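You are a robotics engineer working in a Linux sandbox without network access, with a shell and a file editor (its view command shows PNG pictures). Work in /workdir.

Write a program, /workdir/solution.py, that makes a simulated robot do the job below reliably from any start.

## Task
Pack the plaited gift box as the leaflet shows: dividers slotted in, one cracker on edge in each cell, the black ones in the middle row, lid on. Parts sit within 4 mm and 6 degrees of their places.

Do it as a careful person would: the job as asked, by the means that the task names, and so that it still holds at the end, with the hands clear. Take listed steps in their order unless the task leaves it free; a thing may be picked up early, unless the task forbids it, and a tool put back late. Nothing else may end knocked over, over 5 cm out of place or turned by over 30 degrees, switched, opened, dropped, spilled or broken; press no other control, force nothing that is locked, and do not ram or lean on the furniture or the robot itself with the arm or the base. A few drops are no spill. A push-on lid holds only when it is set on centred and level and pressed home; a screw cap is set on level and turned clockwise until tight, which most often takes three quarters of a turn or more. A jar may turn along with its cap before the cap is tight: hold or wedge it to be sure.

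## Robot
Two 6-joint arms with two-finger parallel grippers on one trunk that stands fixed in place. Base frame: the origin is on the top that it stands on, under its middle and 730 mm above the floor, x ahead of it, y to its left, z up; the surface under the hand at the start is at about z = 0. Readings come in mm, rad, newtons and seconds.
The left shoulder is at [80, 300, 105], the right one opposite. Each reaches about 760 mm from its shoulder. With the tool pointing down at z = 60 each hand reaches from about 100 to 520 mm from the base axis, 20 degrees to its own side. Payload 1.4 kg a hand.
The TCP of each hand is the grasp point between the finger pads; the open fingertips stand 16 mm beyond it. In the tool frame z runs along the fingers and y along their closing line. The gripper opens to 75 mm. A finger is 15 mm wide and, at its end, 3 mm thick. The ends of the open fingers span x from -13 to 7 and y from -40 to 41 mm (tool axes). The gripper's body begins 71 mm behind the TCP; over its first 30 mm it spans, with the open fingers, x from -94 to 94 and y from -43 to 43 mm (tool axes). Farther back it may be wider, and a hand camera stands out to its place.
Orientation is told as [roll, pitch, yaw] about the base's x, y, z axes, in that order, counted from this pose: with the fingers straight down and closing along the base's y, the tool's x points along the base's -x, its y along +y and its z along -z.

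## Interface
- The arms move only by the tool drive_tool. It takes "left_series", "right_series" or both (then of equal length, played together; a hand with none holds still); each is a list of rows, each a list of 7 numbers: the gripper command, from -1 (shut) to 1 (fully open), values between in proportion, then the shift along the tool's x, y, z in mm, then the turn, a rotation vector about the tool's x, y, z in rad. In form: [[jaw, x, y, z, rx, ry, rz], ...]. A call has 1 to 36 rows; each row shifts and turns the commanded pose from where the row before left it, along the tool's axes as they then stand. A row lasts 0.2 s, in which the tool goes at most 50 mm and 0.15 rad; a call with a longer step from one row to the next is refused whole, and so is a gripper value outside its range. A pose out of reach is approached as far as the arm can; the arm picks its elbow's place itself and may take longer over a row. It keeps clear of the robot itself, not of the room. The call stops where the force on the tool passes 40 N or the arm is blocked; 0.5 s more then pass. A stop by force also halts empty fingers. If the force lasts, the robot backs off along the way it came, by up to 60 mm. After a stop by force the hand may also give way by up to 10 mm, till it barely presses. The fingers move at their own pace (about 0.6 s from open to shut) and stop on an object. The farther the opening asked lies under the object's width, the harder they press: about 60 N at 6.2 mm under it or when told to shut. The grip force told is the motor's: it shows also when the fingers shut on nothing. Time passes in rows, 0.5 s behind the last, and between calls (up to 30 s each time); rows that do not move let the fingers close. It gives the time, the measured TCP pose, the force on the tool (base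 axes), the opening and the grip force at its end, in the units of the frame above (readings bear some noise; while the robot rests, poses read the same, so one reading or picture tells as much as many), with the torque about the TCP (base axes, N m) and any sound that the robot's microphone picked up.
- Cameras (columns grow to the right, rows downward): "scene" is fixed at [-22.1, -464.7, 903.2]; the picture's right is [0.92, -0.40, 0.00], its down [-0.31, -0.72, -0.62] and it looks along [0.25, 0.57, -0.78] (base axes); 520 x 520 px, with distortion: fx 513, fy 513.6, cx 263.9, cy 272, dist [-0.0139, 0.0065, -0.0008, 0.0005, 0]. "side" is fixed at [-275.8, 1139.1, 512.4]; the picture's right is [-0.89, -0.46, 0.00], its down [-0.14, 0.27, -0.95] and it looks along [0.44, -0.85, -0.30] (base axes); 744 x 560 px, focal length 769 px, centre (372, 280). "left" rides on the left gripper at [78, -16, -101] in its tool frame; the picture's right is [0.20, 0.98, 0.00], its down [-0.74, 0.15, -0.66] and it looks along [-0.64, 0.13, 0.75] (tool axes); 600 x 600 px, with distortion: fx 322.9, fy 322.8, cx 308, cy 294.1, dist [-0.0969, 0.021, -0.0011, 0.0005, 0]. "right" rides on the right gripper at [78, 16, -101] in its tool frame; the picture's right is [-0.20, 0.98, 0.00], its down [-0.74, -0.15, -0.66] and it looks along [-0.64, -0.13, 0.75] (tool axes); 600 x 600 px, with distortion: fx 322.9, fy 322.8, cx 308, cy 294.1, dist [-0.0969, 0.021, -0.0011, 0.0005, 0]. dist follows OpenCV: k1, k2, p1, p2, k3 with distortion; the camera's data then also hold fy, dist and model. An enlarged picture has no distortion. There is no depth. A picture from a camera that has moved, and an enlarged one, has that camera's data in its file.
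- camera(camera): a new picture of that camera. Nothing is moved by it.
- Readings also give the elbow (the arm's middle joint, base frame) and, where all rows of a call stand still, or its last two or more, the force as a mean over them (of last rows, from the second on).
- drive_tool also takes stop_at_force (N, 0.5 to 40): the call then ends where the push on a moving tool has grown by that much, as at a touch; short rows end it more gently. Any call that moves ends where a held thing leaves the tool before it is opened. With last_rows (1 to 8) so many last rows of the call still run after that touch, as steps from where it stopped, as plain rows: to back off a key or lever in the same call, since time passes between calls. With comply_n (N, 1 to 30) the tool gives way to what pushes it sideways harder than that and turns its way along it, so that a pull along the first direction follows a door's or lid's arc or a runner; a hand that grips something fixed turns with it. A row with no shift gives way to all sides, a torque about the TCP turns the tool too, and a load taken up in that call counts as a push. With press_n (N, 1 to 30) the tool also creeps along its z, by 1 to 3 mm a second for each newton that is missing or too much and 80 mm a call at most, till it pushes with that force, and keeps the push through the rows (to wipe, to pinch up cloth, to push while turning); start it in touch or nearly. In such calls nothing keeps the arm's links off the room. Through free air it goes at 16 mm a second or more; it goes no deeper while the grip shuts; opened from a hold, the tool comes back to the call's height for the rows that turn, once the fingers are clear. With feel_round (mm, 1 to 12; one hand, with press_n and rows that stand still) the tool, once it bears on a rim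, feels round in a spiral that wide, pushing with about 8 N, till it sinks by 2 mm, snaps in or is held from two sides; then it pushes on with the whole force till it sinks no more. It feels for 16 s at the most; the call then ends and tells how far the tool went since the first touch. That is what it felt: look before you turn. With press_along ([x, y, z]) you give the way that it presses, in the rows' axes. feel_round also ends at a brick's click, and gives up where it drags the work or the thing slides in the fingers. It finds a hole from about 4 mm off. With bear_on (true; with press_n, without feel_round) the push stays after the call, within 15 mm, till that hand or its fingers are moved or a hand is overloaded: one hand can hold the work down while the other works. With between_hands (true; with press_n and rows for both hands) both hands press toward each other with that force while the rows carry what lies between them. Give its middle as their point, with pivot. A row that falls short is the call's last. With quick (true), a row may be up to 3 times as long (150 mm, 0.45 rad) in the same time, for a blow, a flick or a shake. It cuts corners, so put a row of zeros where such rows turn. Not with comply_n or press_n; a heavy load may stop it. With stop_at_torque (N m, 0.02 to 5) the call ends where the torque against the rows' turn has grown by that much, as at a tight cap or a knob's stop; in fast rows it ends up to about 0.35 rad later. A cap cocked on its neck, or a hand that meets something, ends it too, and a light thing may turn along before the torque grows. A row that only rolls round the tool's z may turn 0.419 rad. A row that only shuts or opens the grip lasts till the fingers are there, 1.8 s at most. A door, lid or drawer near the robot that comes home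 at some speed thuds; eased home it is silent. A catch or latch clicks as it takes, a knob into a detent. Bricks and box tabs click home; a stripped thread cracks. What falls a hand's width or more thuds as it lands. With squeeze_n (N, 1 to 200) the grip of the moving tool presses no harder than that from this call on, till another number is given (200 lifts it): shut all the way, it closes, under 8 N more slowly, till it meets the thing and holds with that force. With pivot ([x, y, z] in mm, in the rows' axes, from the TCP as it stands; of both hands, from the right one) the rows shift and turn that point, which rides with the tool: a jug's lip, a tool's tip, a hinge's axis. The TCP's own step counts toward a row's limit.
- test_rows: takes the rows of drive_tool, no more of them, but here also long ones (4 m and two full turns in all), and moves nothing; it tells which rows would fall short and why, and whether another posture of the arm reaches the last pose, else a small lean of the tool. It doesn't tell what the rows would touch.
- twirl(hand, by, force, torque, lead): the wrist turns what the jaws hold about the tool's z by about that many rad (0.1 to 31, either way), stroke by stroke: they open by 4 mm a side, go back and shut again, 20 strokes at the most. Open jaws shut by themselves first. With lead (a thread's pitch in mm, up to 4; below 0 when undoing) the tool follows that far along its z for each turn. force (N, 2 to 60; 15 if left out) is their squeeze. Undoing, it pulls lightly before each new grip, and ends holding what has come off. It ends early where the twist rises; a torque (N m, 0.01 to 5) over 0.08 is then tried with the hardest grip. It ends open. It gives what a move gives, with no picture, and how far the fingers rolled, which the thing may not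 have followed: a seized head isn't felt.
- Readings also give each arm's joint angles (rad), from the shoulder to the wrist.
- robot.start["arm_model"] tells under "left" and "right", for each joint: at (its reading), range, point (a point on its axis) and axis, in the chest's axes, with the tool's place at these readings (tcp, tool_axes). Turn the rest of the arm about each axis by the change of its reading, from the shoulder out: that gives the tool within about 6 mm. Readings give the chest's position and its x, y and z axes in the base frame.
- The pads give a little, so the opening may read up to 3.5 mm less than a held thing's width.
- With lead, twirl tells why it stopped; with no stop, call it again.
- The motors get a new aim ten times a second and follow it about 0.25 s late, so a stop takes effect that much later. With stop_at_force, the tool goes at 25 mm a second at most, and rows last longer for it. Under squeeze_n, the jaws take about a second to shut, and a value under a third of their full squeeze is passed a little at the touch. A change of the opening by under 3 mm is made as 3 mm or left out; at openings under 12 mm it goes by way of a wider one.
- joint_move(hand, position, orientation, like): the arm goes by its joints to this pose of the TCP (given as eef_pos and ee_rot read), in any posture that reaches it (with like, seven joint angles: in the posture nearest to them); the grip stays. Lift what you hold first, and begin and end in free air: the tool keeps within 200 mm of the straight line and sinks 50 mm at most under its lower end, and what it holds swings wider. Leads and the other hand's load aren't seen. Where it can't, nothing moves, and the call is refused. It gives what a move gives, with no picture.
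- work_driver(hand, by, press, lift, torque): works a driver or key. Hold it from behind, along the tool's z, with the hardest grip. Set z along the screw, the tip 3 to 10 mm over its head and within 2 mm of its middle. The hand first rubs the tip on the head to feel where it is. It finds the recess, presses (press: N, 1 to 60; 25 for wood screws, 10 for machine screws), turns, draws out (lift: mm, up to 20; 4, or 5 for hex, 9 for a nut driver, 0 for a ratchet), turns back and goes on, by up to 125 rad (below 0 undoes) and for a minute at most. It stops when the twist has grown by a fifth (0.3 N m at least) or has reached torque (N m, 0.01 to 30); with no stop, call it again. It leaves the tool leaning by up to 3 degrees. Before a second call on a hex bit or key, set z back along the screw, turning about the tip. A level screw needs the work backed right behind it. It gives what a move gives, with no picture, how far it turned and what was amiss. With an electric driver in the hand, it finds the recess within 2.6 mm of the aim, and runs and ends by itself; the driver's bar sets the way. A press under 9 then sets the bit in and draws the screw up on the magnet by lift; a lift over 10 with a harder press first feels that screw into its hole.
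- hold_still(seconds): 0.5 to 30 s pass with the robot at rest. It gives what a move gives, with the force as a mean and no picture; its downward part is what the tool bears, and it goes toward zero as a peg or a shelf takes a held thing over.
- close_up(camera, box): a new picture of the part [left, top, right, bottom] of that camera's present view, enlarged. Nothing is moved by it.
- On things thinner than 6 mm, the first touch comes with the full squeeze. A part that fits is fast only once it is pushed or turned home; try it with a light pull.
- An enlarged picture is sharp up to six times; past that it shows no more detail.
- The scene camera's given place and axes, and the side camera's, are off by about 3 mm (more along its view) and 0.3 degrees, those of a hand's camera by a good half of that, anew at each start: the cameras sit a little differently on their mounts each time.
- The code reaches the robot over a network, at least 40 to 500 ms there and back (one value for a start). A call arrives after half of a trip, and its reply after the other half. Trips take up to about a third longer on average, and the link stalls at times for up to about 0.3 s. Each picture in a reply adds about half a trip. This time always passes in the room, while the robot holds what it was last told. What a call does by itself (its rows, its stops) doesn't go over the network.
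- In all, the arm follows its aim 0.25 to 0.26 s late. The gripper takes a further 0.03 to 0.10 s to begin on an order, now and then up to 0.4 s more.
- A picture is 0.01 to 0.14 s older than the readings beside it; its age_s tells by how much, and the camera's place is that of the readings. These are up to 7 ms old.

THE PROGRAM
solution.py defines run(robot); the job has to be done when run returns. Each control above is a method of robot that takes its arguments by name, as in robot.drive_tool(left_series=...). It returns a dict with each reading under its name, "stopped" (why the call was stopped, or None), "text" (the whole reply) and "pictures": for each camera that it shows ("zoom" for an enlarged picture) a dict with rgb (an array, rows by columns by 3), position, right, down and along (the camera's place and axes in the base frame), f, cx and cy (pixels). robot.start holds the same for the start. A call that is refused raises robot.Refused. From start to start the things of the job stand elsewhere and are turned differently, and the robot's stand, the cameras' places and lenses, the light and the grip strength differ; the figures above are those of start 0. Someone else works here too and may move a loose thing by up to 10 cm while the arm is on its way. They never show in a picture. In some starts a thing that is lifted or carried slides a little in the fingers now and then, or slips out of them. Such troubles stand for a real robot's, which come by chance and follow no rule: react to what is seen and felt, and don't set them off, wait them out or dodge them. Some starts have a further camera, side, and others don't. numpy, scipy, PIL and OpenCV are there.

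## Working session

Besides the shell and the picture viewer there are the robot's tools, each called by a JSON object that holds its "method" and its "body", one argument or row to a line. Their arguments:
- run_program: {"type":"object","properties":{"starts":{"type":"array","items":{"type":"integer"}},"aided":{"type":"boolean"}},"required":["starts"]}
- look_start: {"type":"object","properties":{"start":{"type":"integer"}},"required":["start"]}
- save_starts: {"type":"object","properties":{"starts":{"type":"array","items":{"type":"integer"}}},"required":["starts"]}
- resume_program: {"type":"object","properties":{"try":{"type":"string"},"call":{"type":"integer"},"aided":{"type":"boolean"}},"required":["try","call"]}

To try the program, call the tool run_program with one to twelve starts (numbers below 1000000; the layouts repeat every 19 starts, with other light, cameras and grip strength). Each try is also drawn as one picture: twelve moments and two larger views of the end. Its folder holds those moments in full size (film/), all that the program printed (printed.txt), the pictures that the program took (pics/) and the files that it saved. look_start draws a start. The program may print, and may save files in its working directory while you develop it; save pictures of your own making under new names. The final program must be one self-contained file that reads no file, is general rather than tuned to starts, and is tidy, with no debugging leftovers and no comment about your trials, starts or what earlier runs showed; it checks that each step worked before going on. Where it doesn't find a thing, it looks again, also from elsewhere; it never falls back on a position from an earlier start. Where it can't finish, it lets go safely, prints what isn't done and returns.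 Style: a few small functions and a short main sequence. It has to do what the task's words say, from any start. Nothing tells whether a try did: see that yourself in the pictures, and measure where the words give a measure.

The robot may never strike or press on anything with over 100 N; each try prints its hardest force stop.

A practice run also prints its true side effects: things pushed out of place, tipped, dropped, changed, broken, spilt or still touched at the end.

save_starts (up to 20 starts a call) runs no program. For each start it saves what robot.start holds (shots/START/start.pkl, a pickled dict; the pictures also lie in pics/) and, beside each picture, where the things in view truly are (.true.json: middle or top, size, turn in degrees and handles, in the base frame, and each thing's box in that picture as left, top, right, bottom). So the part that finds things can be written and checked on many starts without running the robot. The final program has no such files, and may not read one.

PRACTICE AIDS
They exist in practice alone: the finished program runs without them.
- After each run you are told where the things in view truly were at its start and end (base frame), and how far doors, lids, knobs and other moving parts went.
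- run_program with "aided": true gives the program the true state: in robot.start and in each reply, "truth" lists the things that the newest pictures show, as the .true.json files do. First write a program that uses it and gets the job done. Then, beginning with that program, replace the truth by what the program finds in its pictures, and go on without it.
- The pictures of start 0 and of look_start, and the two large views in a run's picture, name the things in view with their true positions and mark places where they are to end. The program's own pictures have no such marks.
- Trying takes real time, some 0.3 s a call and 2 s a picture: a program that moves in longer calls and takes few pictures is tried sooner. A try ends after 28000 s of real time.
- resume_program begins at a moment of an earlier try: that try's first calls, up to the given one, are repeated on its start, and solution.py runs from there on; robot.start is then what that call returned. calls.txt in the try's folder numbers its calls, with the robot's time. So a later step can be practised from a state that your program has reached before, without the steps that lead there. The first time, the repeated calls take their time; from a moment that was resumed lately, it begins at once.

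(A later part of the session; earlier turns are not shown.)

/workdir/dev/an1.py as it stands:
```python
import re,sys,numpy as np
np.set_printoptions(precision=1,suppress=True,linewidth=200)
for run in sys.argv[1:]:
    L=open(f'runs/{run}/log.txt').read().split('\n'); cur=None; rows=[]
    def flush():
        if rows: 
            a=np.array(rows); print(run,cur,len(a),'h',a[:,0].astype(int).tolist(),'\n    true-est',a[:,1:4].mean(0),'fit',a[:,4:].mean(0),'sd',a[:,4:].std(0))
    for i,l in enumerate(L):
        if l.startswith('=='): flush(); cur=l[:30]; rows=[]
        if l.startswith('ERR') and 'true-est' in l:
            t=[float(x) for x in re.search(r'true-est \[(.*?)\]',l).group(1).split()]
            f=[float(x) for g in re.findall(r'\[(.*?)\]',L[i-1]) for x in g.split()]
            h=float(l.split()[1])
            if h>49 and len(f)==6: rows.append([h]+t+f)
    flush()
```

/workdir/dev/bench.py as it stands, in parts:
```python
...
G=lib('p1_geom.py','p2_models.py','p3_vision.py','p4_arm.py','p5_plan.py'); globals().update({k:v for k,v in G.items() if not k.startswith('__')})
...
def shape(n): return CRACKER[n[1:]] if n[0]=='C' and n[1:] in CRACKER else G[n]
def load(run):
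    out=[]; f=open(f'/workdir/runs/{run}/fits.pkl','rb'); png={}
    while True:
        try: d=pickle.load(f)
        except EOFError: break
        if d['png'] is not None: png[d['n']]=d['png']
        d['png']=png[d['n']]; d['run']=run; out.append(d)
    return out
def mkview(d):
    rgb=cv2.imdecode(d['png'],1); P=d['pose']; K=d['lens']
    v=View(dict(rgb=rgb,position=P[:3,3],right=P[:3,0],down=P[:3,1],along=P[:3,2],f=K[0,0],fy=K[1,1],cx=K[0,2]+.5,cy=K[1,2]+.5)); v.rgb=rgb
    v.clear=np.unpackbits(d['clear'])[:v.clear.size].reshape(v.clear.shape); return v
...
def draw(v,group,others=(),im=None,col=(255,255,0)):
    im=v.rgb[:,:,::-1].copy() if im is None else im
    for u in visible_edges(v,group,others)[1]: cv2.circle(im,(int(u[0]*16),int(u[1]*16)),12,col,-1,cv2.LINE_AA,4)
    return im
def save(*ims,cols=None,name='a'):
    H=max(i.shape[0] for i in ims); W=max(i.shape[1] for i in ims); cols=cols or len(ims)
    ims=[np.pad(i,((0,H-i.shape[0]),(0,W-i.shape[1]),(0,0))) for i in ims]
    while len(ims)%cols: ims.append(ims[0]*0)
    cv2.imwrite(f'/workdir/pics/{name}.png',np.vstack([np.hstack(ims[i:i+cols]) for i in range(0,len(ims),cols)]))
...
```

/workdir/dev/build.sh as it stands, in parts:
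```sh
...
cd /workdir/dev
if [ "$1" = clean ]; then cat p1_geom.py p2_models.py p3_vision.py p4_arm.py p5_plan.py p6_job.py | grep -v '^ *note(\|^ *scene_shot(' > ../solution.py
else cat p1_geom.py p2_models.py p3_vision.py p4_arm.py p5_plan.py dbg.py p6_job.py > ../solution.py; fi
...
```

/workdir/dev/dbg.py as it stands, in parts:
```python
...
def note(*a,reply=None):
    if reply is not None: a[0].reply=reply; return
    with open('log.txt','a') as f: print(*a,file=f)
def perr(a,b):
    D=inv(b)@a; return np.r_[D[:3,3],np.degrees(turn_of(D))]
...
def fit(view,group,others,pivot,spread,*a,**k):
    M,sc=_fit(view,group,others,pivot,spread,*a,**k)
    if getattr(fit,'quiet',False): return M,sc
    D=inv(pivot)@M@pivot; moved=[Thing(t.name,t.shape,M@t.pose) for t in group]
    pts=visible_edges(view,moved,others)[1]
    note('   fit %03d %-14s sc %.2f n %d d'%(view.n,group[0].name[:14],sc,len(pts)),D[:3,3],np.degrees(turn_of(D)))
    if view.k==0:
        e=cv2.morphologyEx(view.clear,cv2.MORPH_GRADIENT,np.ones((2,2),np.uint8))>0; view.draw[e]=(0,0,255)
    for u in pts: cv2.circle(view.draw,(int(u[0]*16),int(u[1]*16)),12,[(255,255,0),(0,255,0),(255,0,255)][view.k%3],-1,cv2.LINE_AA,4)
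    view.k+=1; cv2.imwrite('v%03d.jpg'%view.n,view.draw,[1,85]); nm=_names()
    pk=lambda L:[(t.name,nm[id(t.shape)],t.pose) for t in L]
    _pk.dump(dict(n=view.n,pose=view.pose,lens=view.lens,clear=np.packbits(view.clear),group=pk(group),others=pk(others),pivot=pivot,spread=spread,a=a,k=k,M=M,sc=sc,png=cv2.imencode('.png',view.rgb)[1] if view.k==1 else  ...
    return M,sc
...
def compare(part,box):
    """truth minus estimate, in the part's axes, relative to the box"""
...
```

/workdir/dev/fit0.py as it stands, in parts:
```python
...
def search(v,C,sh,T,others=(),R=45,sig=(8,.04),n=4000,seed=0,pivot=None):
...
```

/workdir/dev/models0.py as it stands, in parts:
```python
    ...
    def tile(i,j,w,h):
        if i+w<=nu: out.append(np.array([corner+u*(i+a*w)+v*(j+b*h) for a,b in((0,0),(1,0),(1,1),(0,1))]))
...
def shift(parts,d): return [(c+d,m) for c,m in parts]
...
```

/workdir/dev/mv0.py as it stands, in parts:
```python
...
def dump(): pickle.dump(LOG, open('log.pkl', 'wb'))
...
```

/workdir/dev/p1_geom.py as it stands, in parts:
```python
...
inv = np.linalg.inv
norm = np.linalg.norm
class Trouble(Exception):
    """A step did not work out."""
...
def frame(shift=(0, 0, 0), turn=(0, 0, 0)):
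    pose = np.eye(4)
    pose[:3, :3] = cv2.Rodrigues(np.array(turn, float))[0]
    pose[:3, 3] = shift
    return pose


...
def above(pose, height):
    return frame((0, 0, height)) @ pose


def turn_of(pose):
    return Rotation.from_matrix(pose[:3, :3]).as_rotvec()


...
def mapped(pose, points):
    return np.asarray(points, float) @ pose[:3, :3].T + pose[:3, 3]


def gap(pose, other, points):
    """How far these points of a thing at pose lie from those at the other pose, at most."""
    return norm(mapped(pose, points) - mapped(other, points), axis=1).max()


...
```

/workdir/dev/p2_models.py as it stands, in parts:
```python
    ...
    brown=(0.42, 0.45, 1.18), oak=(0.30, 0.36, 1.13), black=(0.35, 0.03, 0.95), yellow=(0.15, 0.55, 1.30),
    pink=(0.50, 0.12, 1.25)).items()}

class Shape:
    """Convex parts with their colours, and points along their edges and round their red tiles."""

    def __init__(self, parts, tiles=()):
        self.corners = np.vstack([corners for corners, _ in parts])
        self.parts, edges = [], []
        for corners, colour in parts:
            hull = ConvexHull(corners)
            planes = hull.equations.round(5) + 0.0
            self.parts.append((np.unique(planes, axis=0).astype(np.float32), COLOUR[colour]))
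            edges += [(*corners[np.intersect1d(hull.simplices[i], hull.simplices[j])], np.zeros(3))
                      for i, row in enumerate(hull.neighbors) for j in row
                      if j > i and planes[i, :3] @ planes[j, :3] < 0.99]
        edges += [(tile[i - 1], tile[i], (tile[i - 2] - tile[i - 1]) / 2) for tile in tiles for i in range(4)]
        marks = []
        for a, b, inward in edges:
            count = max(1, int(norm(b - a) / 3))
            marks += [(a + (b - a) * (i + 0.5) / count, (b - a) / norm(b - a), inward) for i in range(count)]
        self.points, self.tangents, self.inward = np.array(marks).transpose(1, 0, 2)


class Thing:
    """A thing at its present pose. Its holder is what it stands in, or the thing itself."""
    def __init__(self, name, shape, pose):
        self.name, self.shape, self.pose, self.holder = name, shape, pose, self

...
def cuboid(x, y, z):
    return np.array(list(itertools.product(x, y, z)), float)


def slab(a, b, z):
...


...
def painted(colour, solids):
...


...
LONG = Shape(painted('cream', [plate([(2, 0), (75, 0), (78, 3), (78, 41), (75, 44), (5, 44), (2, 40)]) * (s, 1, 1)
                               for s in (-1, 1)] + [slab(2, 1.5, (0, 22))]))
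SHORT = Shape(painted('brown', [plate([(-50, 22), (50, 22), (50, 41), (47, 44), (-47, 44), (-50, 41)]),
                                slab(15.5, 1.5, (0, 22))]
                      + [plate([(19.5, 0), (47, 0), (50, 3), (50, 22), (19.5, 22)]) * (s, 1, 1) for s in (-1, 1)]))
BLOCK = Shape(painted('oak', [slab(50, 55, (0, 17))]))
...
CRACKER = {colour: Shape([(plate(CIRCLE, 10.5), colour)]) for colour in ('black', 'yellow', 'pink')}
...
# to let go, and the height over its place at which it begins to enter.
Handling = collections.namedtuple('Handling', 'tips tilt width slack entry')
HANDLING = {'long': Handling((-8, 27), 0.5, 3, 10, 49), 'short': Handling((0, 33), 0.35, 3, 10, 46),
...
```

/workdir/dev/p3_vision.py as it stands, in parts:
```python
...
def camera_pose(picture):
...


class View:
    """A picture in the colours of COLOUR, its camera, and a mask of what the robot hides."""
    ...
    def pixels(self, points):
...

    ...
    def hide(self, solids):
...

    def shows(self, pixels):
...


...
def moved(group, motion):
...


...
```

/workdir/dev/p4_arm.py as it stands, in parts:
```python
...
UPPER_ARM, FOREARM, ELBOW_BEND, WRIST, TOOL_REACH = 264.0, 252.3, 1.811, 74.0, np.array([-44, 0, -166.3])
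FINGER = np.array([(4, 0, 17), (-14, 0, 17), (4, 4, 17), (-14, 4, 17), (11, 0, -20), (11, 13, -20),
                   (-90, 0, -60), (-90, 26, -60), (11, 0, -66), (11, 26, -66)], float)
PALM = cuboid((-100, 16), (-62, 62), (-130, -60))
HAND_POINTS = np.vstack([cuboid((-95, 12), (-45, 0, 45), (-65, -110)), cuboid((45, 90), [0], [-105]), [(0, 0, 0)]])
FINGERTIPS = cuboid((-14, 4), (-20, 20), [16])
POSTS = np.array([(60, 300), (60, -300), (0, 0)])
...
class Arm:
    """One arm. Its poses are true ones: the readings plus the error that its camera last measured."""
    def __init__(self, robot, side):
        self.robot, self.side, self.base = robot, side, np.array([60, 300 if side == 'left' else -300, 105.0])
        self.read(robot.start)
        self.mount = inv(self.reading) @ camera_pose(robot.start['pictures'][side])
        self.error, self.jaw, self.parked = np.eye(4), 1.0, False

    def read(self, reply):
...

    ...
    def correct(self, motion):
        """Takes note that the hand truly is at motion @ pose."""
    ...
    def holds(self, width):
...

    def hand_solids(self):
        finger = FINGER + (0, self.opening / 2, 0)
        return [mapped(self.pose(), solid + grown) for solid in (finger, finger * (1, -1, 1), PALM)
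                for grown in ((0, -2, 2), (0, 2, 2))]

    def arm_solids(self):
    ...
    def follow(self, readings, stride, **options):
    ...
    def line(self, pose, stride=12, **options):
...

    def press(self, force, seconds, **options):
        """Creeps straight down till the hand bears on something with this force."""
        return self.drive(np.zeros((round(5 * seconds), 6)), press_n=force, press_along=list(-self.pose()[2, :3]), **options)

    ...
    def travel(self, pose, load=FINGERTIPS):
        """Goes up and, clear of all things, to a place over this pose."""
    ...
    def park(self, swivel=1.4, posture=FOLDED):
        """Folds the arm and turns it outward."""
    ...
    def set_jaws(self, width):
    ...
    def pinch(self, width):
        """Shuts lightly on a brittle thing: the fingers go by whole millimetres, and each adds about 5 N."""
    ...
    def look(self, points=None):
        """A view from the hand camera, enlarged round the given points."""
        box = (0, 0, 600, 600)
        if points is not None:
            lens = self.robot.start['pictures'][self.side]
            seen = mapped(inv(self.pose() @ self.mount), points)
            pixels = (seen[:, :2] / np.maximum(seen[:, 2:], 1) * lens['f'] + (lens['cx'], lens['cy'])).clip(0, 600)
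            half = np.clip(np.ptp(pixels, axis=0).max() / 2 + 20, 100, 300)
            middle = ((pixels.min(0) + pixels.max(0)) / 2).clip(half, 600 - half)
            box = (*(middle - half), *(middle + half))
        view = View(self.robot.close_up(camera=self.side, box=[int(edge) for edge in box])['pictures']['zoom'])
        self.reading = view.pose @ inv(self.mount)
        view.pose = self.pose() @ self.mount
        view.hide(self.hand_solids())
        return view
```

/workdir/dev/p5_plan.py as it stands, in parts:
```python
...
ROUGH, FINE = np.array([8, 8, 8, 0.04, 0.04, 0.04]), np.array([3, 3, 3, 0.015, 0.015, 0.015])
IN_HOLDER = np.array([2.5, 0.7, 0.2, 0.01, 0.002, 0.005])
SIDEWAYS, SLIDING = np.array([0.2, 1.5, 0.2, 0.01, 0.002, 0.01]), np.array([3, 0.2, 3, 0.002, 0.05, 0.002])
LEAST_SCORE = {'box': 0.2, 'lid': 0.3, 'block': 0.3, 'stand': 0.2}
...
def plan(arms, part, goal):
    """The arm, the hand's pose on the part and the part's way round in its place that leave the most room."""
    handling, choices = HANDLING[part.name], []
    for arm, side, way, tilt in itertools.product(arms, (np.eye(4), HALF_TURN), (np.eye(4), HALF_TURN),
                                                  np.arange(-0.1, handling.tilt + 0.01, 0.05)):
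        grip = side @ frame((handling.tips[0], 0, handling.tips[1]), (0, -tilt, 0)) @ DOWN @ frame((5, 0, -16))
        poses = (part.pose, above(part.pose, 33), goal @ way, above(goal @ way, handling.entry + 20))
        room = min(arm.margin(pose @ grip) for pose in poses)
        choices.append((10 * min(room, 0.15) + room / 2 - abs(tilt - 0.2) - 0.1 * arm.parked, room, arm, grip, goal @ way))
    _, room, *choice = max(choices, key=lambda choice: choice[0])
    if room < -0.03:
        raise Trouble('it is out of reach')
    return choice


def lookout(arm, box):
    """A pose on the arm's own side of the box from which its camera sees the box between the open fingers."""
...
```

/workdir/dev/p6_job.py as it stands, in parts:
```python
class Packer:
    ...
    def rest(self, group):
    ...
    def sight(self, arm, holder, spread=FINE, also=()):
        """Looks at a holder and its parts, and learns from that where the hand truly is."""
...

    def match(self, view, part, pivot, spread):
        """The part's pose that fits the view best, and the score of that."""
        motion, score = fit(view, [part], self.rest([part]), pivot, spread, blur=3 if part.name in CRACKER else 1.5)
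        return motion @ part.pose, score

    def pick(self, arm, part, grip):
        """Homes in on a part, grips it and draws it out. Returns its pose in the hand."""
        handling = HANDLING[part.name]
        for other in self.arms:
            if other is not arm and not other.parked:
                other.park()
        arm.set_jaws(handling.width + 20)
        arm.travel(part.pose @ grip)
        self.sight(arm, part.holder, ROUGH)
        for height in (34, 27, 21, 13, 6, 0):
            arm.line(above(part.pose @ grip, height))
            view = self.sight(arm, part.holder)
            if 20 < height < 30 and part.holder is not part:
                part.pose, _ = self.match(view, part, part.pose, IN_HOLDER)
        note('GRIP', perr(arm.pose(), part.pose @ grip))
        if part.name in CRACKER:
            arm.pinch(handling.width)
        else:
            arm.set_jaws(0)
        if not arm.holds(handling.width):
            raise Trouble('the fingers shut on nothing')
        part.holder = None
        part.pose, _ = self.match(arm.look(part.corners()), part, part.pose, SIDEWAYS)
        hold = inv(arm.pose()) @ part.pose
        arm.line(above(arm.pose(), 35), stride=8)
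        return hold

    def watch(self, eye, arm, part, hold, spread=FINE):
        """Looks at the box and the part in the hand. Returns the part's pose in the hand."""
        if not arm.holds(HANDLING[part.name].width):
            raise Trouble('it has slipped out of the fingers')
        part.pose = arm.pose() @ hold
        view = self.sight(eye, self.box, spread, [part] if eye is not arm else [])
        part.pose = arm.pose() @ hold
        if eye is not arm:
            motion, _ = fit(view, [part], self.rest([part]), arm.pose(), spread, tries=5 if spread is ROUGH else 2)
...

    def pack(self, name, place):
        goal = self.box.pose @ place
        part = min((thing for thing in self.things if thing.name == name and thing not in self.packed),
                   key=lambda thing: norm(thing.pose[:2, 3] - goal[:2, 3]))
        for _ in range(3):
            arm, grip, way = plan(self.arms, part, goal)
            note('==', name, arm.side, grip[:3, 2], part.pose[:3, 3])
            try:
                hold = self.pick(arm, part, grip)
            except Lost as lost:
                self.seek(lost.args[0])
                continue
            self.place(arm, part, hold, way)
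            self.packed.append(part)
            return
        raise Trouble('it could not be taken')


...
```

View /workdir/pics/a.png

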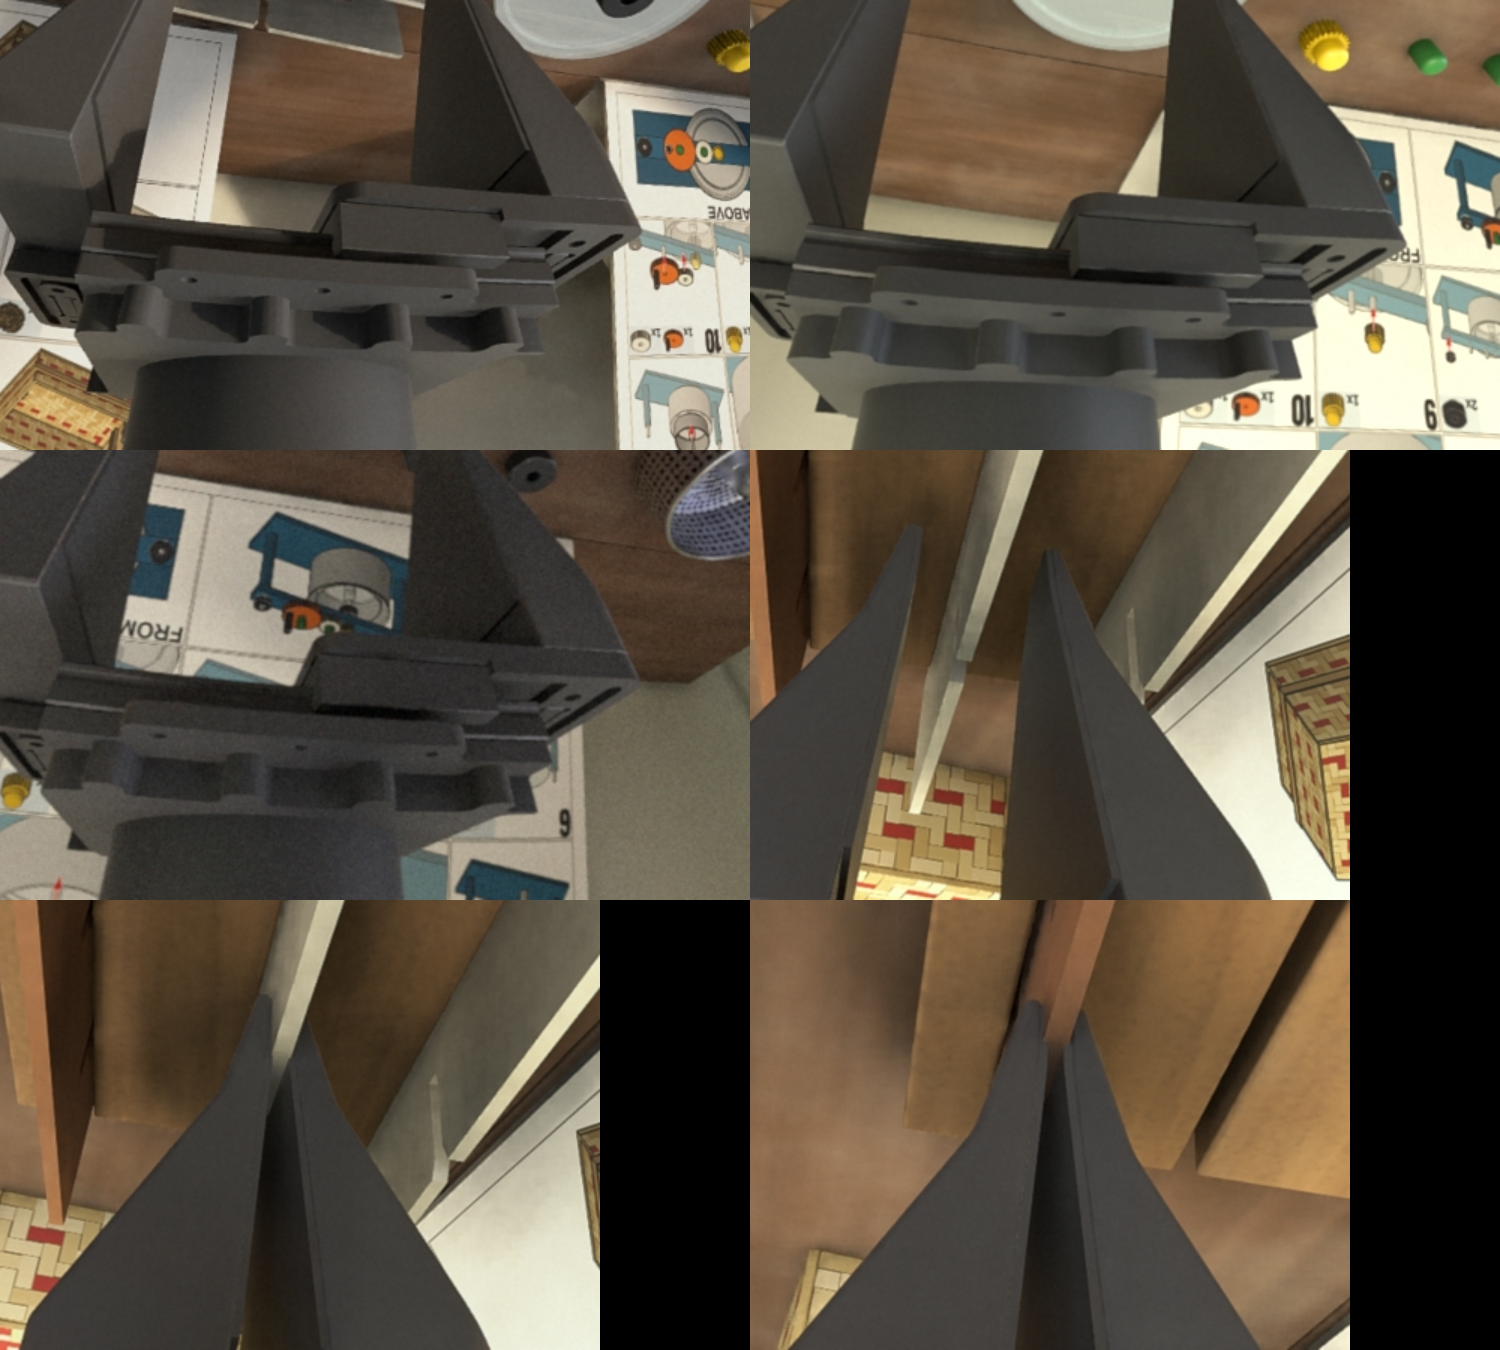

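```bash
cd /workdir/dev; cat > f2.py <<'E'
from bench import *
from scipy.optimize import least_squares
from scipy.spatial.transform import Rotation
G['COLOUR']['finger']=np.array([-0.02,-0.05,1.03])
class R: pass
def startviews():
  out=[]
  for s in range(19):
    st=pickle.load(open(f'/workdir/shots/{s}/start.pkl','rb')); r=R(); r.start=st
    for side in ('left','right'):
        p=dict(st['pictures'][side]); K=np.array([[p['f'],0,p['cx']-.5],[0,p['fy'],p['cy']-.5],[0,0,1]])
        K2=np.array([[650,0,299.5],[0,650,149.5],[0,0,1.]])
        m=cv2.initUndistortRectifyMap(K,p['dist'],None,K2,(600,400),cv2.CV_32FC1)
        rgb=cv2.remap(p['rgb'],*m,cv2.INTER_CUBIC); a=Arm(r,side)
        v=View({**p,'rgb':rgb,'f':650,'fy':650,'cx':300,'cy':150}); v.pose=a.mount; v.rgb=rgb; v.w=a.opening; v.tag=(s,side); out.append(v)
  return out
G['note']=lambda *a,**k:None
def fingers(P,w):
    xa,xb,t0,zk,xc,xd,t1,xe,t2,g=P
    xs=lambda z:xa+(xc-xa)*(16-z)/(16-zk)
    parts=[np.vstack([cuboid((xa,xb),(0,t0),[16]),cuboid((xc,xd),(0,t1),[zk])]),np.vstack([cuboid((xc,xd),(0,t1),[zk]),cuboid((xs(-35),xe),(0,t2),[-35])])]
    sh=Shape([((c+(0,w/2+g,0))*(1,s,1),'finger') for c in parts for s in(-1,1)])
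    return [Thing('f',sh,np.eye(4))]
if __name__=='__main__':
    V=startviews(); P=[-13,2,2.5,-3,-30,6,5,11,20,0]
    ims=[]
    for v in V[:6]:
        g=fingers(P,v.w); M,sc=fit(v,g,[],v.pose,np.array([2,2,2,.003,.003,.003]),tries=2)
        print(v.tag,round(sc,2),M[:3,3]); ims.append(draw(v,moved(g,M)))
    save(*ims,cols=2)
E
python3 f2.py
```

```text
(0, 'left') 0.02 [-0.3   0.59 -0.06]
(0, 'right') 0.04 [ 0.27 -0.43  0.12]
(1, 'left') 0.06 [0.07 0.94 0.24]
(1, 'right') 0.09 [ 0.6  -0.64 -0.52]
(2, 'left') 0.08 [ 0.04 -2.06 -0.41]
(2, 'right') 0.06 [ 0.34  0.68 -0.25]
```

View /workdir/pics/a.png

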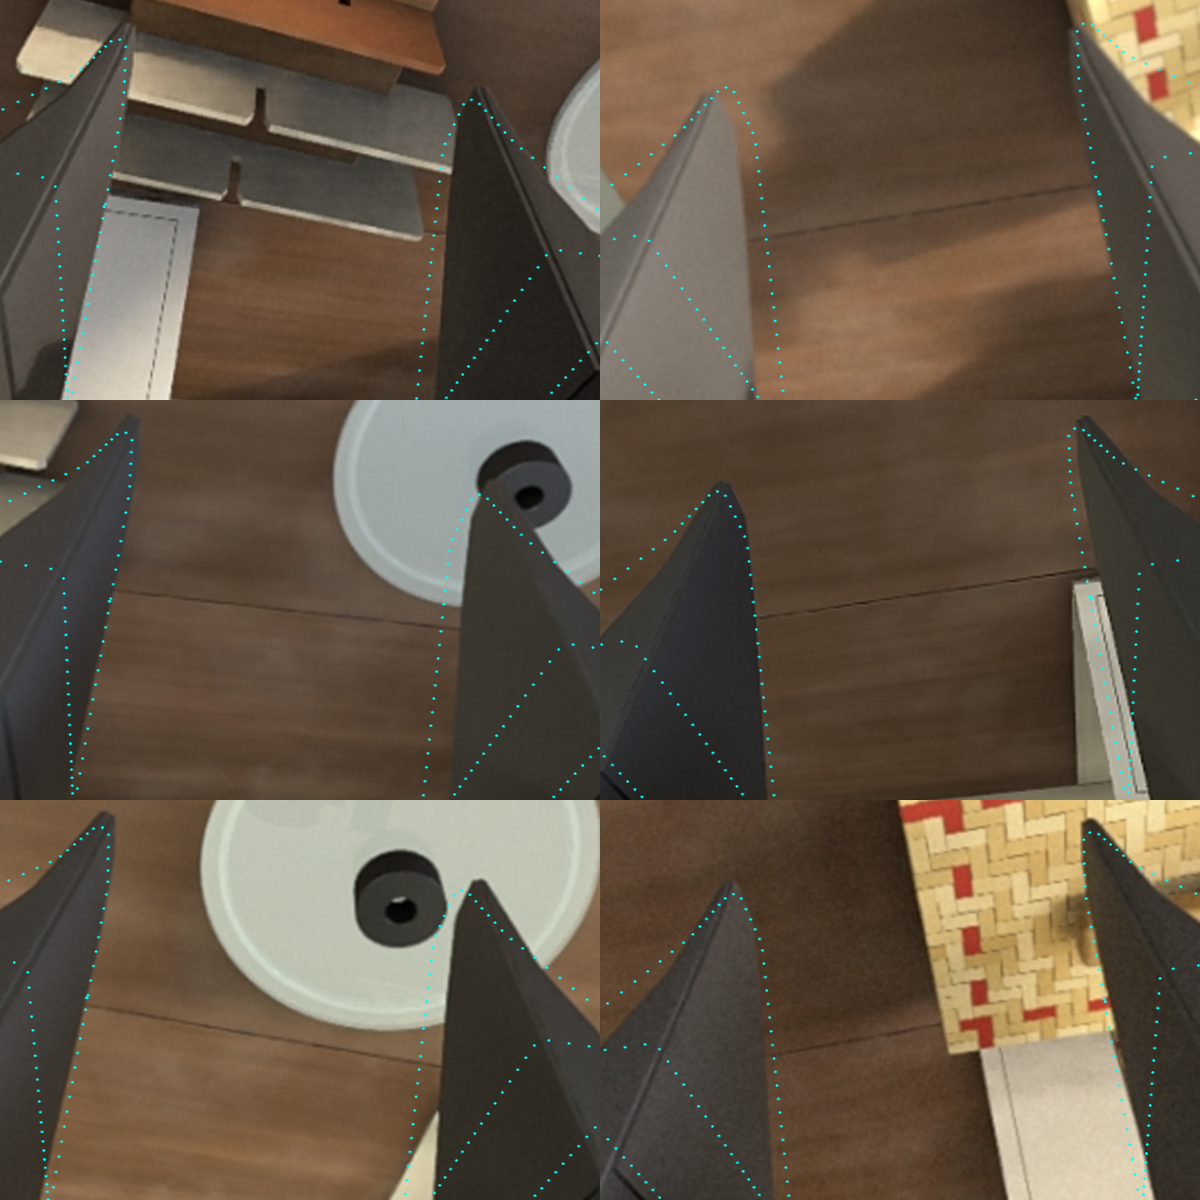

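```bash
cd /workdir/dev; cat > f3.py <<'E'
from f2 import *
V=startviews()
# add zoom views with other openings
import re
for run in ('018_start0','018_start2','018_start6','018_start16'):
    D=load(run)
np.set_printoptions(precision=2)
def lines(P):
    xa,xb,t0,zk,xd,t1,xc,yc,xe,t2,g=P
    return [((xa,g,16),(xc,yc,-35),(.08,.75),-1),((xb,t0,16),(xd,t1,zk),(.1,.9),1),((xd,t1,zk),(xe,t2,-35),(.05,.4),1),((xa,g,16),(xb,g,16),(.2,.8),-1)]
def pts(P,v,off):
    U=[];N=[]
    for s in(-1,1):
        for a,b,(f0,f1),sg in lines(P):
            a,b=[(np.array(q)+(0,v.w/2,0))*(1,s,1)+off for q in(a,b)]
            t=np.linspace(f0,f1,12 if f0<.15 else 3)[:,None]; u=v.pixels(a+(b-a)*t); d=u[-1]-u[0]; n=np.array([d[1],-d[0]])/norm(d); n*=np.sign(n[0])*s*sg
            U.append(u); N.append(np.tile(n,(len(u),1)))
    return np.vstack(U),np.vstack(N)
P=np.array([-9,5,2.5,-2,8,4.5,-58,1.5,11,14,0.]); P0=P.copy(); O=np.zeros((len(V),3))
for it,reach in enumerate([22,18,14,10,8,6,5,4,4,3,3,3]):
    T=[]
    for v,o in zip(V,O):
        u,n=pts(P,v,o); k=np.arange(-reach-1,reach+1.1,.5); c=pick(v.colours,u[:,None]+n[:,None]*k[:,None]); ch=c[:,4:]-c[:,:-4]
        s=np.linalg.norm(ch,axis=2)*(abs(c[:,:-4,0]+c[:,:-4,1])<.3)*(c[:,:-4,2]<1.25); s=np.minimum(s,.25)+.02*s
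        s=np.linalg.norm(ch,axis=2)*np.exp(-(np.linalg.norm(c[:,:-4]-np.median(c[:,0],0),axis=2)/.25)**2*0)*(abs(c[:,0,0]+c[:,0,1])<.25)[:,None]
        j=s.argmax(1); T.append((u+n*k[2:-2][j][:,None],n,np.minimum(s.max(1)/.15,1)*v.shows(u)))
    def res(x):
        r=[((pts(x[:11],v,o)[0]-t)*n).sum(1)*w for v,o,(t,n,w) in zip(V,x[11:].reshape(-1,3),T)]
        return np.r_[np.concatenate(r),x[11:]/2,(x[:11]-P0)/3,x[11:].reshape(-1,3).mean(0)*5]
    from scipy.sparse import lil_matrix
    m=len(T[0][0]); S=lil_matrix((len(res(np.r_[P,O.ravel()])),11+O.size)); S[:,:11]=1; S[m*len(V):,:]=1
    for i in range(len(V)): S[i*m:(i+1)*m,11+3*i:14+3*i]=1
    def jac(x):
        r0=res(x); J=np.zeros((len(r0),len(x)))
        for k in range(11): e=x.copy(); e[k]+=.01; J[:,k]=(res(e)-r0)/.01
        for k in range(3):
            e=x.copy(); e[11+k::3]+=.01; d=(res(e)-r0)/.01
            for i in range(len(V)): J[i*m:(i+1)*m,11+3*i+k]=d[i*m:(i+1)*m]; J[m*len(V)+3*i+k,11+3*i+k]=.5; J[-3+k,11+3*i+k]=5/len(V)
        return J
    r=least_squares(res,np.r_[P,O.ravel()],jac,loss='cauchy',f_scale=max(reach/5,.7),max_nfev=8); P,O=r.x[:11],r.x[11:].reshape(-1,3)
    print(it,P,np.median(abs(r.fun[:m*len(V)])))
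print(O.std(0)); [print(v.tag,o) for v,o in zip(V,O) if v.tag[0] in(0,2,6,16)]
ims=[]
for v,o in list(zip(V,O))[:6]:
    im=v.rgb[:,:,::-1].copy()
    for u in pts(P,v,o)[0]: cv2.circle(im,(int(u[0]*16),int(u[1]*16)),14,(255,255,0),-1,cv2.LINE_AA,4)
    ims.append(im)
save(*ims,cols=2); pickle.dump((P,O),open('fing.pkl','wb'))
E
time python3 f3.py
```

```text
0 [ -7.31   5.73   2.34  -0.54   4.28   7.33 -55.24   3.26   6.13  12.7    0.39] 0.458984275576686
1 [ -7.78   5.37   2.87   0.87   4.68   5.98 -51.98   2.64   5.27  13.76   0.48] 0.4245931085210252
2 [ -7.57   5.14   2.97  -2.31   4.81   6.57 -52.2    2.66   5.85  12.84   0.5 ] 0.3847942155650299
3 [ -7.55   4.98   3.12 -10.17   4.93   7.92 -52.35   2.71   6.46  13.26   0.48] 0.37087773974245075
4 [ -7.54   4.98   3.1  -11.42   5.07   8.05 -52.29   2.67   6.23  16.3    0.45] 0.3517136152096613
5 [ -7.65   4.82   3.25 -10.72   4.89   8.06 -52.94   2.85   5.76  17.26   0.44] 0.33944398033354894
6 [ -7.59   4.88   3.19 -10.76   4.89   8.07 -52.85   2.78   5.67  17.4    0.45] 0.31798937672471167
7 [ -7.58   4.93   3.16 -10.76   4.93   8.03 -52.78   2.77   5.69  17.3    0.44] 0.29771413790343537
8 [ -7.58   4.88   3.18 -10.73   4.92   8.02 -52.74   2.75   5.82  17.15   0.43] 0.29534910308010853
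9 [ -7.54   4.82   3.24 -10.72   4.9    8.04 -53.12   2.84   5.58  17.42   0.43] 0.26531032764713625
10 [ -7.49   4.9    3.17 -10.84   4.98   7.99 -52.71   2.73   5.46  17.58   0.43] 0.2646814003680821
11 [ -7.59   4.87   3.21 -10.72   4.93   8.01 -52.87   2.81   5.4   17.64   0.41] 0.26185992883967946
[1.44 1.45 1.64]
(0, 'left') [-1.62  1.93  3.88]
(0, 'right') [-2.47 -2.94 -1.03]
(2, 'left') [ 1.04 -0.2  -2.38]
(2, 'right') [-1.65  0.2   3.22]
(6, 'left') [-0.96 -1.28  0.86]
(6, 'right') [ 1.01 -0.93 -2.28]
(16, 'left') [ 0.22 -1.52 -0.52]
(16, 'right') [ 2.79  1.01 -2.87]
real	0m12.264s
user	0m20.275s
sys	0m0.208s
```

View /workdir/pics/a.png

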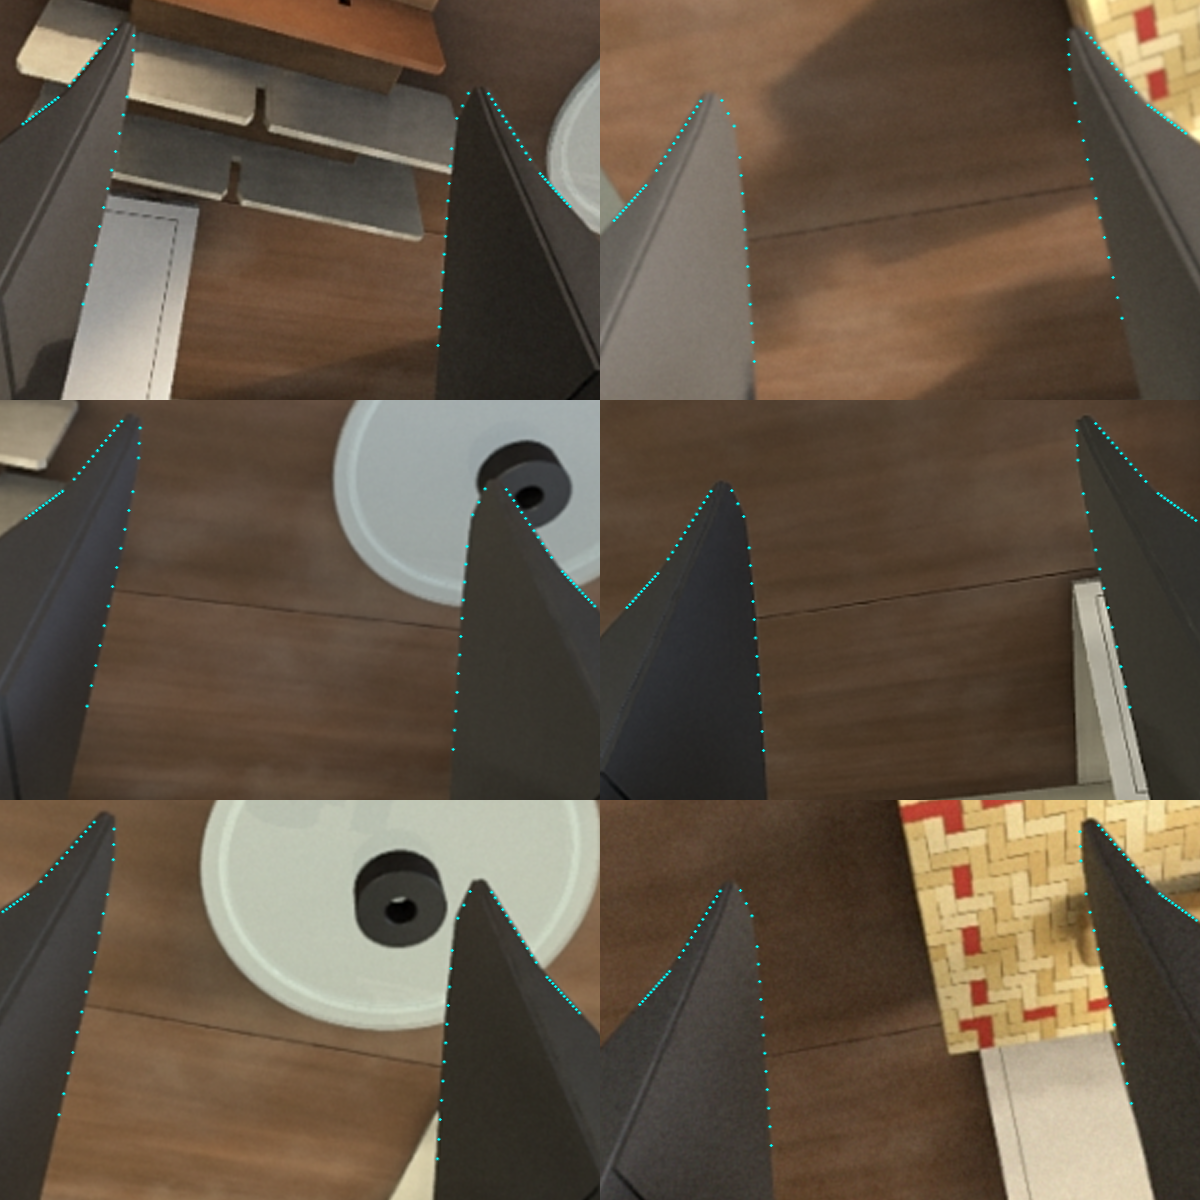

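```bash
cd /workdir/dev; cat > f4.py <<'E'
from f2 import *
import re
G['COLOUR']['finger']=np.array([0.08,0.05,0.95])
TIP,KNEE,ROOT=cuboid((-7.6,4.9),(0.4,3.2),[16]),cuboid((-31.3,4.9),(1.7,8),[-10.7]),cuboid((-52.9,5.4),(2.8,17.6),[-35])
def fingers(w): return [Thing('f',Shape([((np.vstack(p)+(0,w/2,0))*(1,s,1),'finger') for p in((TIP,KNEE),(KNEE,ROOT)) for s in(-1,1)]),np.eye(4))]
SP=np.array([2,2,2,.002,.002,.002])
if __name__=='__main__':
  V=startviews(); P,O=pickle.load(open('fing.pkl','rb')); E=[]
  for v,o in zip(V,O):
    g=fingers(v.w); M,sc=fit(v,g,[],np.eye(4),SP,tries=3); E.append([sc,*(M[:3,3]-o)])
  E=np.array(E); print(E[np.argsort(E[:,0])][:8],E.mean(0),E.std(0))
  ims=[]
  for s,side in((0,'left'),(2,'left'),(6,'right'),(16,'left')):
    run=f'018_start{s}'; r=R(); r.start=pickle.load(open(f'/workdir/shots/{s}/start.pkl','rb')); a=Arm(r,side)
    op=None; W={}
    for l in open(f'/workdir/runs/{run}/log.txt'):
        m=re.search(r' op (\S+)',l); op=float(m.group(1)) if m else op
        m=re.search(r'fit (\d+)',l)
        if m: W[int(m.group(1))]=op
    seen=set(); out=[]
    for d in load(run):
        if d['n'] in seen or W[d['n']]<10: continue
        seen.add(d['n']); v=mkview(d); v.pose=a.mount; v.clear[:]=1; g=fingers(W[d['n']]); M,sc=fit(v,g,[],np.eye(4),SP,tries=3); out.append([sc,*M[:3,3]])
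        if len(out)==1: ims.append(draw(v,moved(g,M)))
    out=np.array(out); print(run,len(out),'med',np.median(out,0),'sd',out.std(0),'ref',O[2*s+(side=='right')])
  save(*ims,cols=2)
E
time python3 f4.py
```

```text
[[ 0.07 -1.73 -1.12  0.61]
 [ 0.08  1.82 -1.08 -4.02]
 [ 0.11  0.32 -0.01 -0.28]
 [ 0.12 -0.63 -0.35  3.05]
 [ 0.13 -0.55 -0.66  1.77]
 [ 0.13 -0.04 -0.03 -0.04]
 [ 0.14 -0.29  0.39 -1.28]
 [ 0.14  0.59  0.29  0.14]] [ 0.18  0.05 -0.11 -0.11] [0.05 0.54 0.29 1.26]
018_start0 15 med [0.13 0.39 2.31 0.21] sd [0.05 0.43 0.52 0.29] ref [-1.62  1.93  3.88]
018_start2 23 med [ 0.34 -0.04 -0.17  0.02] sd [0.07 0.2  0.08 0.27] ref [ 1.04 -0.2  -2.38]
018_start6 23 med [ 0.34 -0.37 -1.72  0.45] sd [0.06 0.14 0.05 0.31] ref [ 1.01 -0.93 -2.28]
018_start16 7 med [ 0.28 -0.67 -1.18  0.92] sd [0.05 0.2  0.1  0.5 ] ref [ 0.22 -1.52 -0.52]
real	0m6.152s
user	0m11.681s
sys	0m0.260s
```

```bash
cd /workdir/dev; python3 - <<'E'
import re
def sub(f,a,b,n=1):
    s=open(f).read(); assert a in s,(f,a); open(f,'w').write(s.replace(a,b) if n==0 else s.replace(a,b,n))
sub('p1_geom.py',"    pink=(0.50, 0.12, 1.25)).items()}","    pink=(0.50, 0.12, 1.25), grey=(0.08, 0.05, 0.95)).items()}")
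sub('p1_geom.py',"def __init__(self, parts, tiles=()):","def __init__(self, parts, tiles=(), pitch=3):")
sub('p1_geom.py',"int(norm(b - a) / 3))","int(norm(b - a) / pitch))")
sub('p1_geom.py',"+ [slab(2, 1.5, (0, 22))]))","+ [slab(2, 1.5, (0, 22))]), pitch=1)")
sub('p1_geom.py',"(19.5, 22)]) * (s, 1, 1) for s in (-1, 1)]))","(19.5, 22)]) * (s, 1, 1) for s in (-1, 1)]), pitch=1)")
s=open('p4_arm.py').read()
a=s.index('FINGER = np.array'); b=s.index('PALM =')
s=s[:a]+'''FINGER_CUTS = [cuboid((-7.6, 4.9), (0.4, 3.2), [16]), cuboid((-31.3, 4.9), (1.7, 8), [-10.7]),
               cuboid((-52.9, 5.4), (2.8, 17.6), [-35]), cuboid((-90, 10), (0, 28), [-62])]
'''+s[b:]
s=s.replace("FINGERTIPS = cuboid((-14, 4), (-20, 20), [16])","FINGERTIPS = cuboid((-8, 5), (-20, 20), [16])")
s=s.replace("""        self.mount = inv(self.reading) @ camera_pose(robot.start['pictures'][side])
        self.error, self.jaw, self.parked = np.eye(4), 1.0, False
""","""        self.mount = self.given_mount = inv(self.reading) @ camera_pose(robot.start['pictures'][side])
        self.error, self.jaw, self.parked, self.hold, self.mount_errors = np.eye(4), 1.0, False, None, []
""")
s=s.replace("""    def hand_solids(self):
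        finger = FINGER + (0, self.opening / 2, 0)
        return [mapped(self.pose(), solid + grown) for solid in (finger, finger * (1, -1, 1), PALM)
                for grown in ((0, -2, 2), (0, 2, 2))]
""","""    def fingers(self):
        return [(np.vstack(cuts) + (0, self.opening / 2, 0)) * (1, side, 1)
                for cuts in zip(FINGER_CUTS, FINGER_CUTS[1:]) for side in (-1, 1)]

    def hand_solids(self):
        return [mapped(self.pose(), solid + grown) for solid in (*self.fingers(), PALM) for grown in ((1, -1.5, 1), (1, 1.5, 1))]
""")
s=s.replace("""    def press(self""","""    def shift(self, way, stride=4):
        \"\"\"Moves the hand's aim by this much, wherever the hand has got to.\"\"\"
        return self.follow([frame(way) @ self.reading], stride)

    def press(self""")
s=s.replace("""        self.reading = view.pose @ inv(self.mount)
        view.pose = self.pose() @ self.mount
        view.hide(self.hand_solids())
        return view
""","""        self.reading = view.pose @ inv(self.given_mount)
        if self.hold is None:
            self.find_fingers(view)
        view.pose = self.pose() @ self.mount
        view.hide(self.hand_solids())
        return view

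    def find_fingers(self, view):
        \"\"\"Learns from the empty fingers in the view how the camera truly sits on the hand.\"\"\"
        view.pose, fingers = self.given_mount, Thing('fingers', Shape(painted('grey', self.fingers()[:4])), np.eye(4))
        motion, score = fit(view, [fingers], [], np.eye(4), np.array([2, 2, 2, 0.002, 0.002, 0.002]), tries=3)
        if score > 0.12:
            self.mount_errors.append(motion[:3, 3])
            self.mount = frame(-np.median(self.mount_errors, axis=0)) @ self.given_mount
""")
open('p4_arm.py','w').write(s)
sub('p5_plan.py',"frame((5, 0, -16))","frame((1.5, 0, -16))")
sub('p5_plan.py',"SIDEWAYS, SLIDING = np.array([0.2, 1.5, 0.2, 0.01, 0.002, 0.01]), np.array([3, 0.2, 3, 0.002, 0.05, 0.002])","IN_HAND = np.array([2, 0.1, 2, 0.002, 0.02, 0.002])")
s=open('p6_job.py').read()
a=s.index('    def match(self'); b=s.index('    def pack(self')
s=s[:a]+'''    def match(self, view, part, pivot, spread):
        """The part's pose that fits the view best, and the score of that."""
        motion, score = fit(view, [part], self.rest([part]), pivot, spread, blur=3 if part.name in CRACKER else 1.5)
        return motion @ part.pose, score

    def pick(self, arm, part, grip):
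        """Homes in on a part, grips it and draws it out."""
        handling = HANDLING[part.name]
        for other in self.arms:
            if other is not arm and not other.parked:
                other.park()
        arm.set_jaws(handling.width + 20)
        arm.travel(part.pose @ grip)
        self.sight(arm, part.holder, ROUGH)
        for height in (34, 27, 21, 13, 6, 0):
            arm.line(above(part.pose @ grip, height))
            view = self.sight(arm, part.holder)
            if height == 21 and part.holder is not part:
                pose, score = self.match(view, part, part.pose, IN_HOLDER)
                part.pose = pose if score > 0.35 else part.pose
        off = inv(arm.pose()) @ part.pose @ grip
        note('GRIP', perr(arm.pose(), part.pose @ grip), 'mount', (arm.given_mount - arm.mount)[:3, 3], len(arm.mount_errors))
        if part.name in CRACKER:
            arm.pinch(handling.width)
        else:
            arm.set_jaws(0)
        if not arm.holds(handling.width):
            raise Trouble('the fingers shut on nothing')
        part.holder, arm.hold = None, frame(off[:3, 3] * (1, 0, 1), turn_of(off) * (0, 1, 0)) @ inv(grip)
        arm.shift((0, 0, 35), stride=8)

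    def watch(self, eye, arm, part, spread=FINE):
        """Looks at the box and at the part in the hand."""
        if not arm.holds(HANDLING[part.name].width):
            raise Trouble('it has slipped out of the fingers')
        part.pose = arm.pose() @ arm.hold
        view = self.sight(eye, self.box, spread, [part] if eye is not arm else [])
        part.pose = arm.pose() @ arm.hold
        if eye is not arm:
            motion, _ = fit(view, [part], self.rest([part]), arm.pose(), spread, tries=5 if spread is ROUGH else 2)
            arm.correct(motion)
            part.pose = arm.pose() @ arm.hold
            return
        pose, score = self.match(view, part, part.pose @ frame(inv(arm.hold)[:3, 3]), IN_HAND)
        if score > 0.25:
            if gap(pose, part.pose, part.shape.corners) > 4:
                arm.hold = inv(arm.pose()) @ pose
            part.pose = pose

    def enter(self, eye, arm, part, goal):
        """Lowers the part step by step, keeping it lined up; tells whether it has entered."""
        handling, aim = HANDLING[part.name], goal
        for height in handling.entry + np.array([28, 21, 15, 10, 6, 2, -2, -6, -10]):
            arm.line(above(aim, height) @ inv(part.pose) @ arm.pose(), stride=5)
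            for nudges in itertools.count():
                self.watch(eye, arm, part)
                off = inv(goal) @ part.pose
                note('ERR', height, perr(part.pose, goal), compare(part, self.box))
                if height > handling.entry or off[2, 3] < max(height + 3, handling.entry - 5):
                    break
                if nudges == 3:
                    return False
                downhill = goal[:3, :2] @ (off[:2, 2] * handling.nudge)
                nudge = 1.3 * downhill / (norm(downhill) + 1e-9)
                aim = frame(nudge) @ aim
                arm.shift(nudge)
        return True

    def place(self, arm, part, goal):
        """Carries a part over its place, lines it up, lowers it home and lets go."""
        handling = HANDLING[part.name]
        arm.travel(goal @ inv(arm.hold), np.vstack([FINGERTIPS, mapped(arm.hold, part.shape.corners)]))
        eye = arm
        if part.name == 'lid':
            eye = next(other for other in self.arms if other is not arm)
            eye.set_jaws(75)
            eye.travel(lookout(eye, self.box))
        self.watch(eye, arm, part, ROUGH)
        if not any(self.enter(eye, arm, part, goal) for _ in range(3)):
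            raise Trouble('it does not go in')
        for height in (27, 18, 11, 5, -1) if part.name in CRACKER else (6, -2):
            if part.name in CRACKER:
                arm.line(above(goal, height) @ inv(part.pose) @ arm.pose(), stride=5)
            else:
                arm.shift((0, 0, min(0, height + goal[2, 3] - part.pose[2, 3])))
            self.watch(eye, arm, part)
            note('ERR', height, perr(part.pose, goal), compare(part, self.box))
        arm.set_jaws(handling.width + handling.slack)
        arm.hold = None
        arm.shift((0, 0, 30), stride=6)
        part.pose, part.holder = goal, self.box
        pose, score = self.match(self.sight(eye, self.box), part, goal, np.array([2, 2, 2, 0.03, 0.01, 0.02]))
        note('AFTER', round(score, 2), perr(pose, goal), compare(Thing(part.name, part.shape, pose), self.box))

'''+s[b:]
s=s.replace("hold = self.pick(arm, part, grip)","self.pick(arm, part, grip)").replace("self.place(arm, part, hold, way)","self.place(arm, part, way)")
open('p6_job.py','w').write(s)
s=open('p2_models.py').read()
a=s.index("Handling = ")
s=s[:a]+'''Handling = collections.namedtuple('Handling', 'tips tilt width slack entry nudge')
HANDLING = {'long': Handling((-8, 27), 0.5, 3, 10, 49, (1, 0)), 'short': Handling((0, 33), 0.35, 3, 10, 48, (1, 0)),
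            'lid': Handling((0, 55), 0.6, 16, 14, 18, (-1, -1)),
            **dict.fromkeys(CRACKER, Handling((0, 16), 0.6, 23, 4, 44, (0, 0)))}


'''
open('p2_models.py','w').write(s)
s=open('dbg.py').read()
s=s.replace("    if getattr(fit,'quiet',False): return M,sc\n","    if getattr(fit,'quiet',False): return M,sc\n    if group[0].name=='fingers': note('   fing %03d sc %.2f'%(view.n,sc),M[:3,3]); return M,sc\n")
open('dbg.py','w').write(s)
E
./build.sh
```

```text
851 ../solution.pyTraceback (most recent call last):
  File "<stdin>", line 4, in <module>
  File "<stdin>", line 3, in sub
AssertionError: ('p1_geom.py', '    pink=(0.50, 0.12, 1.25)).items()}')
```

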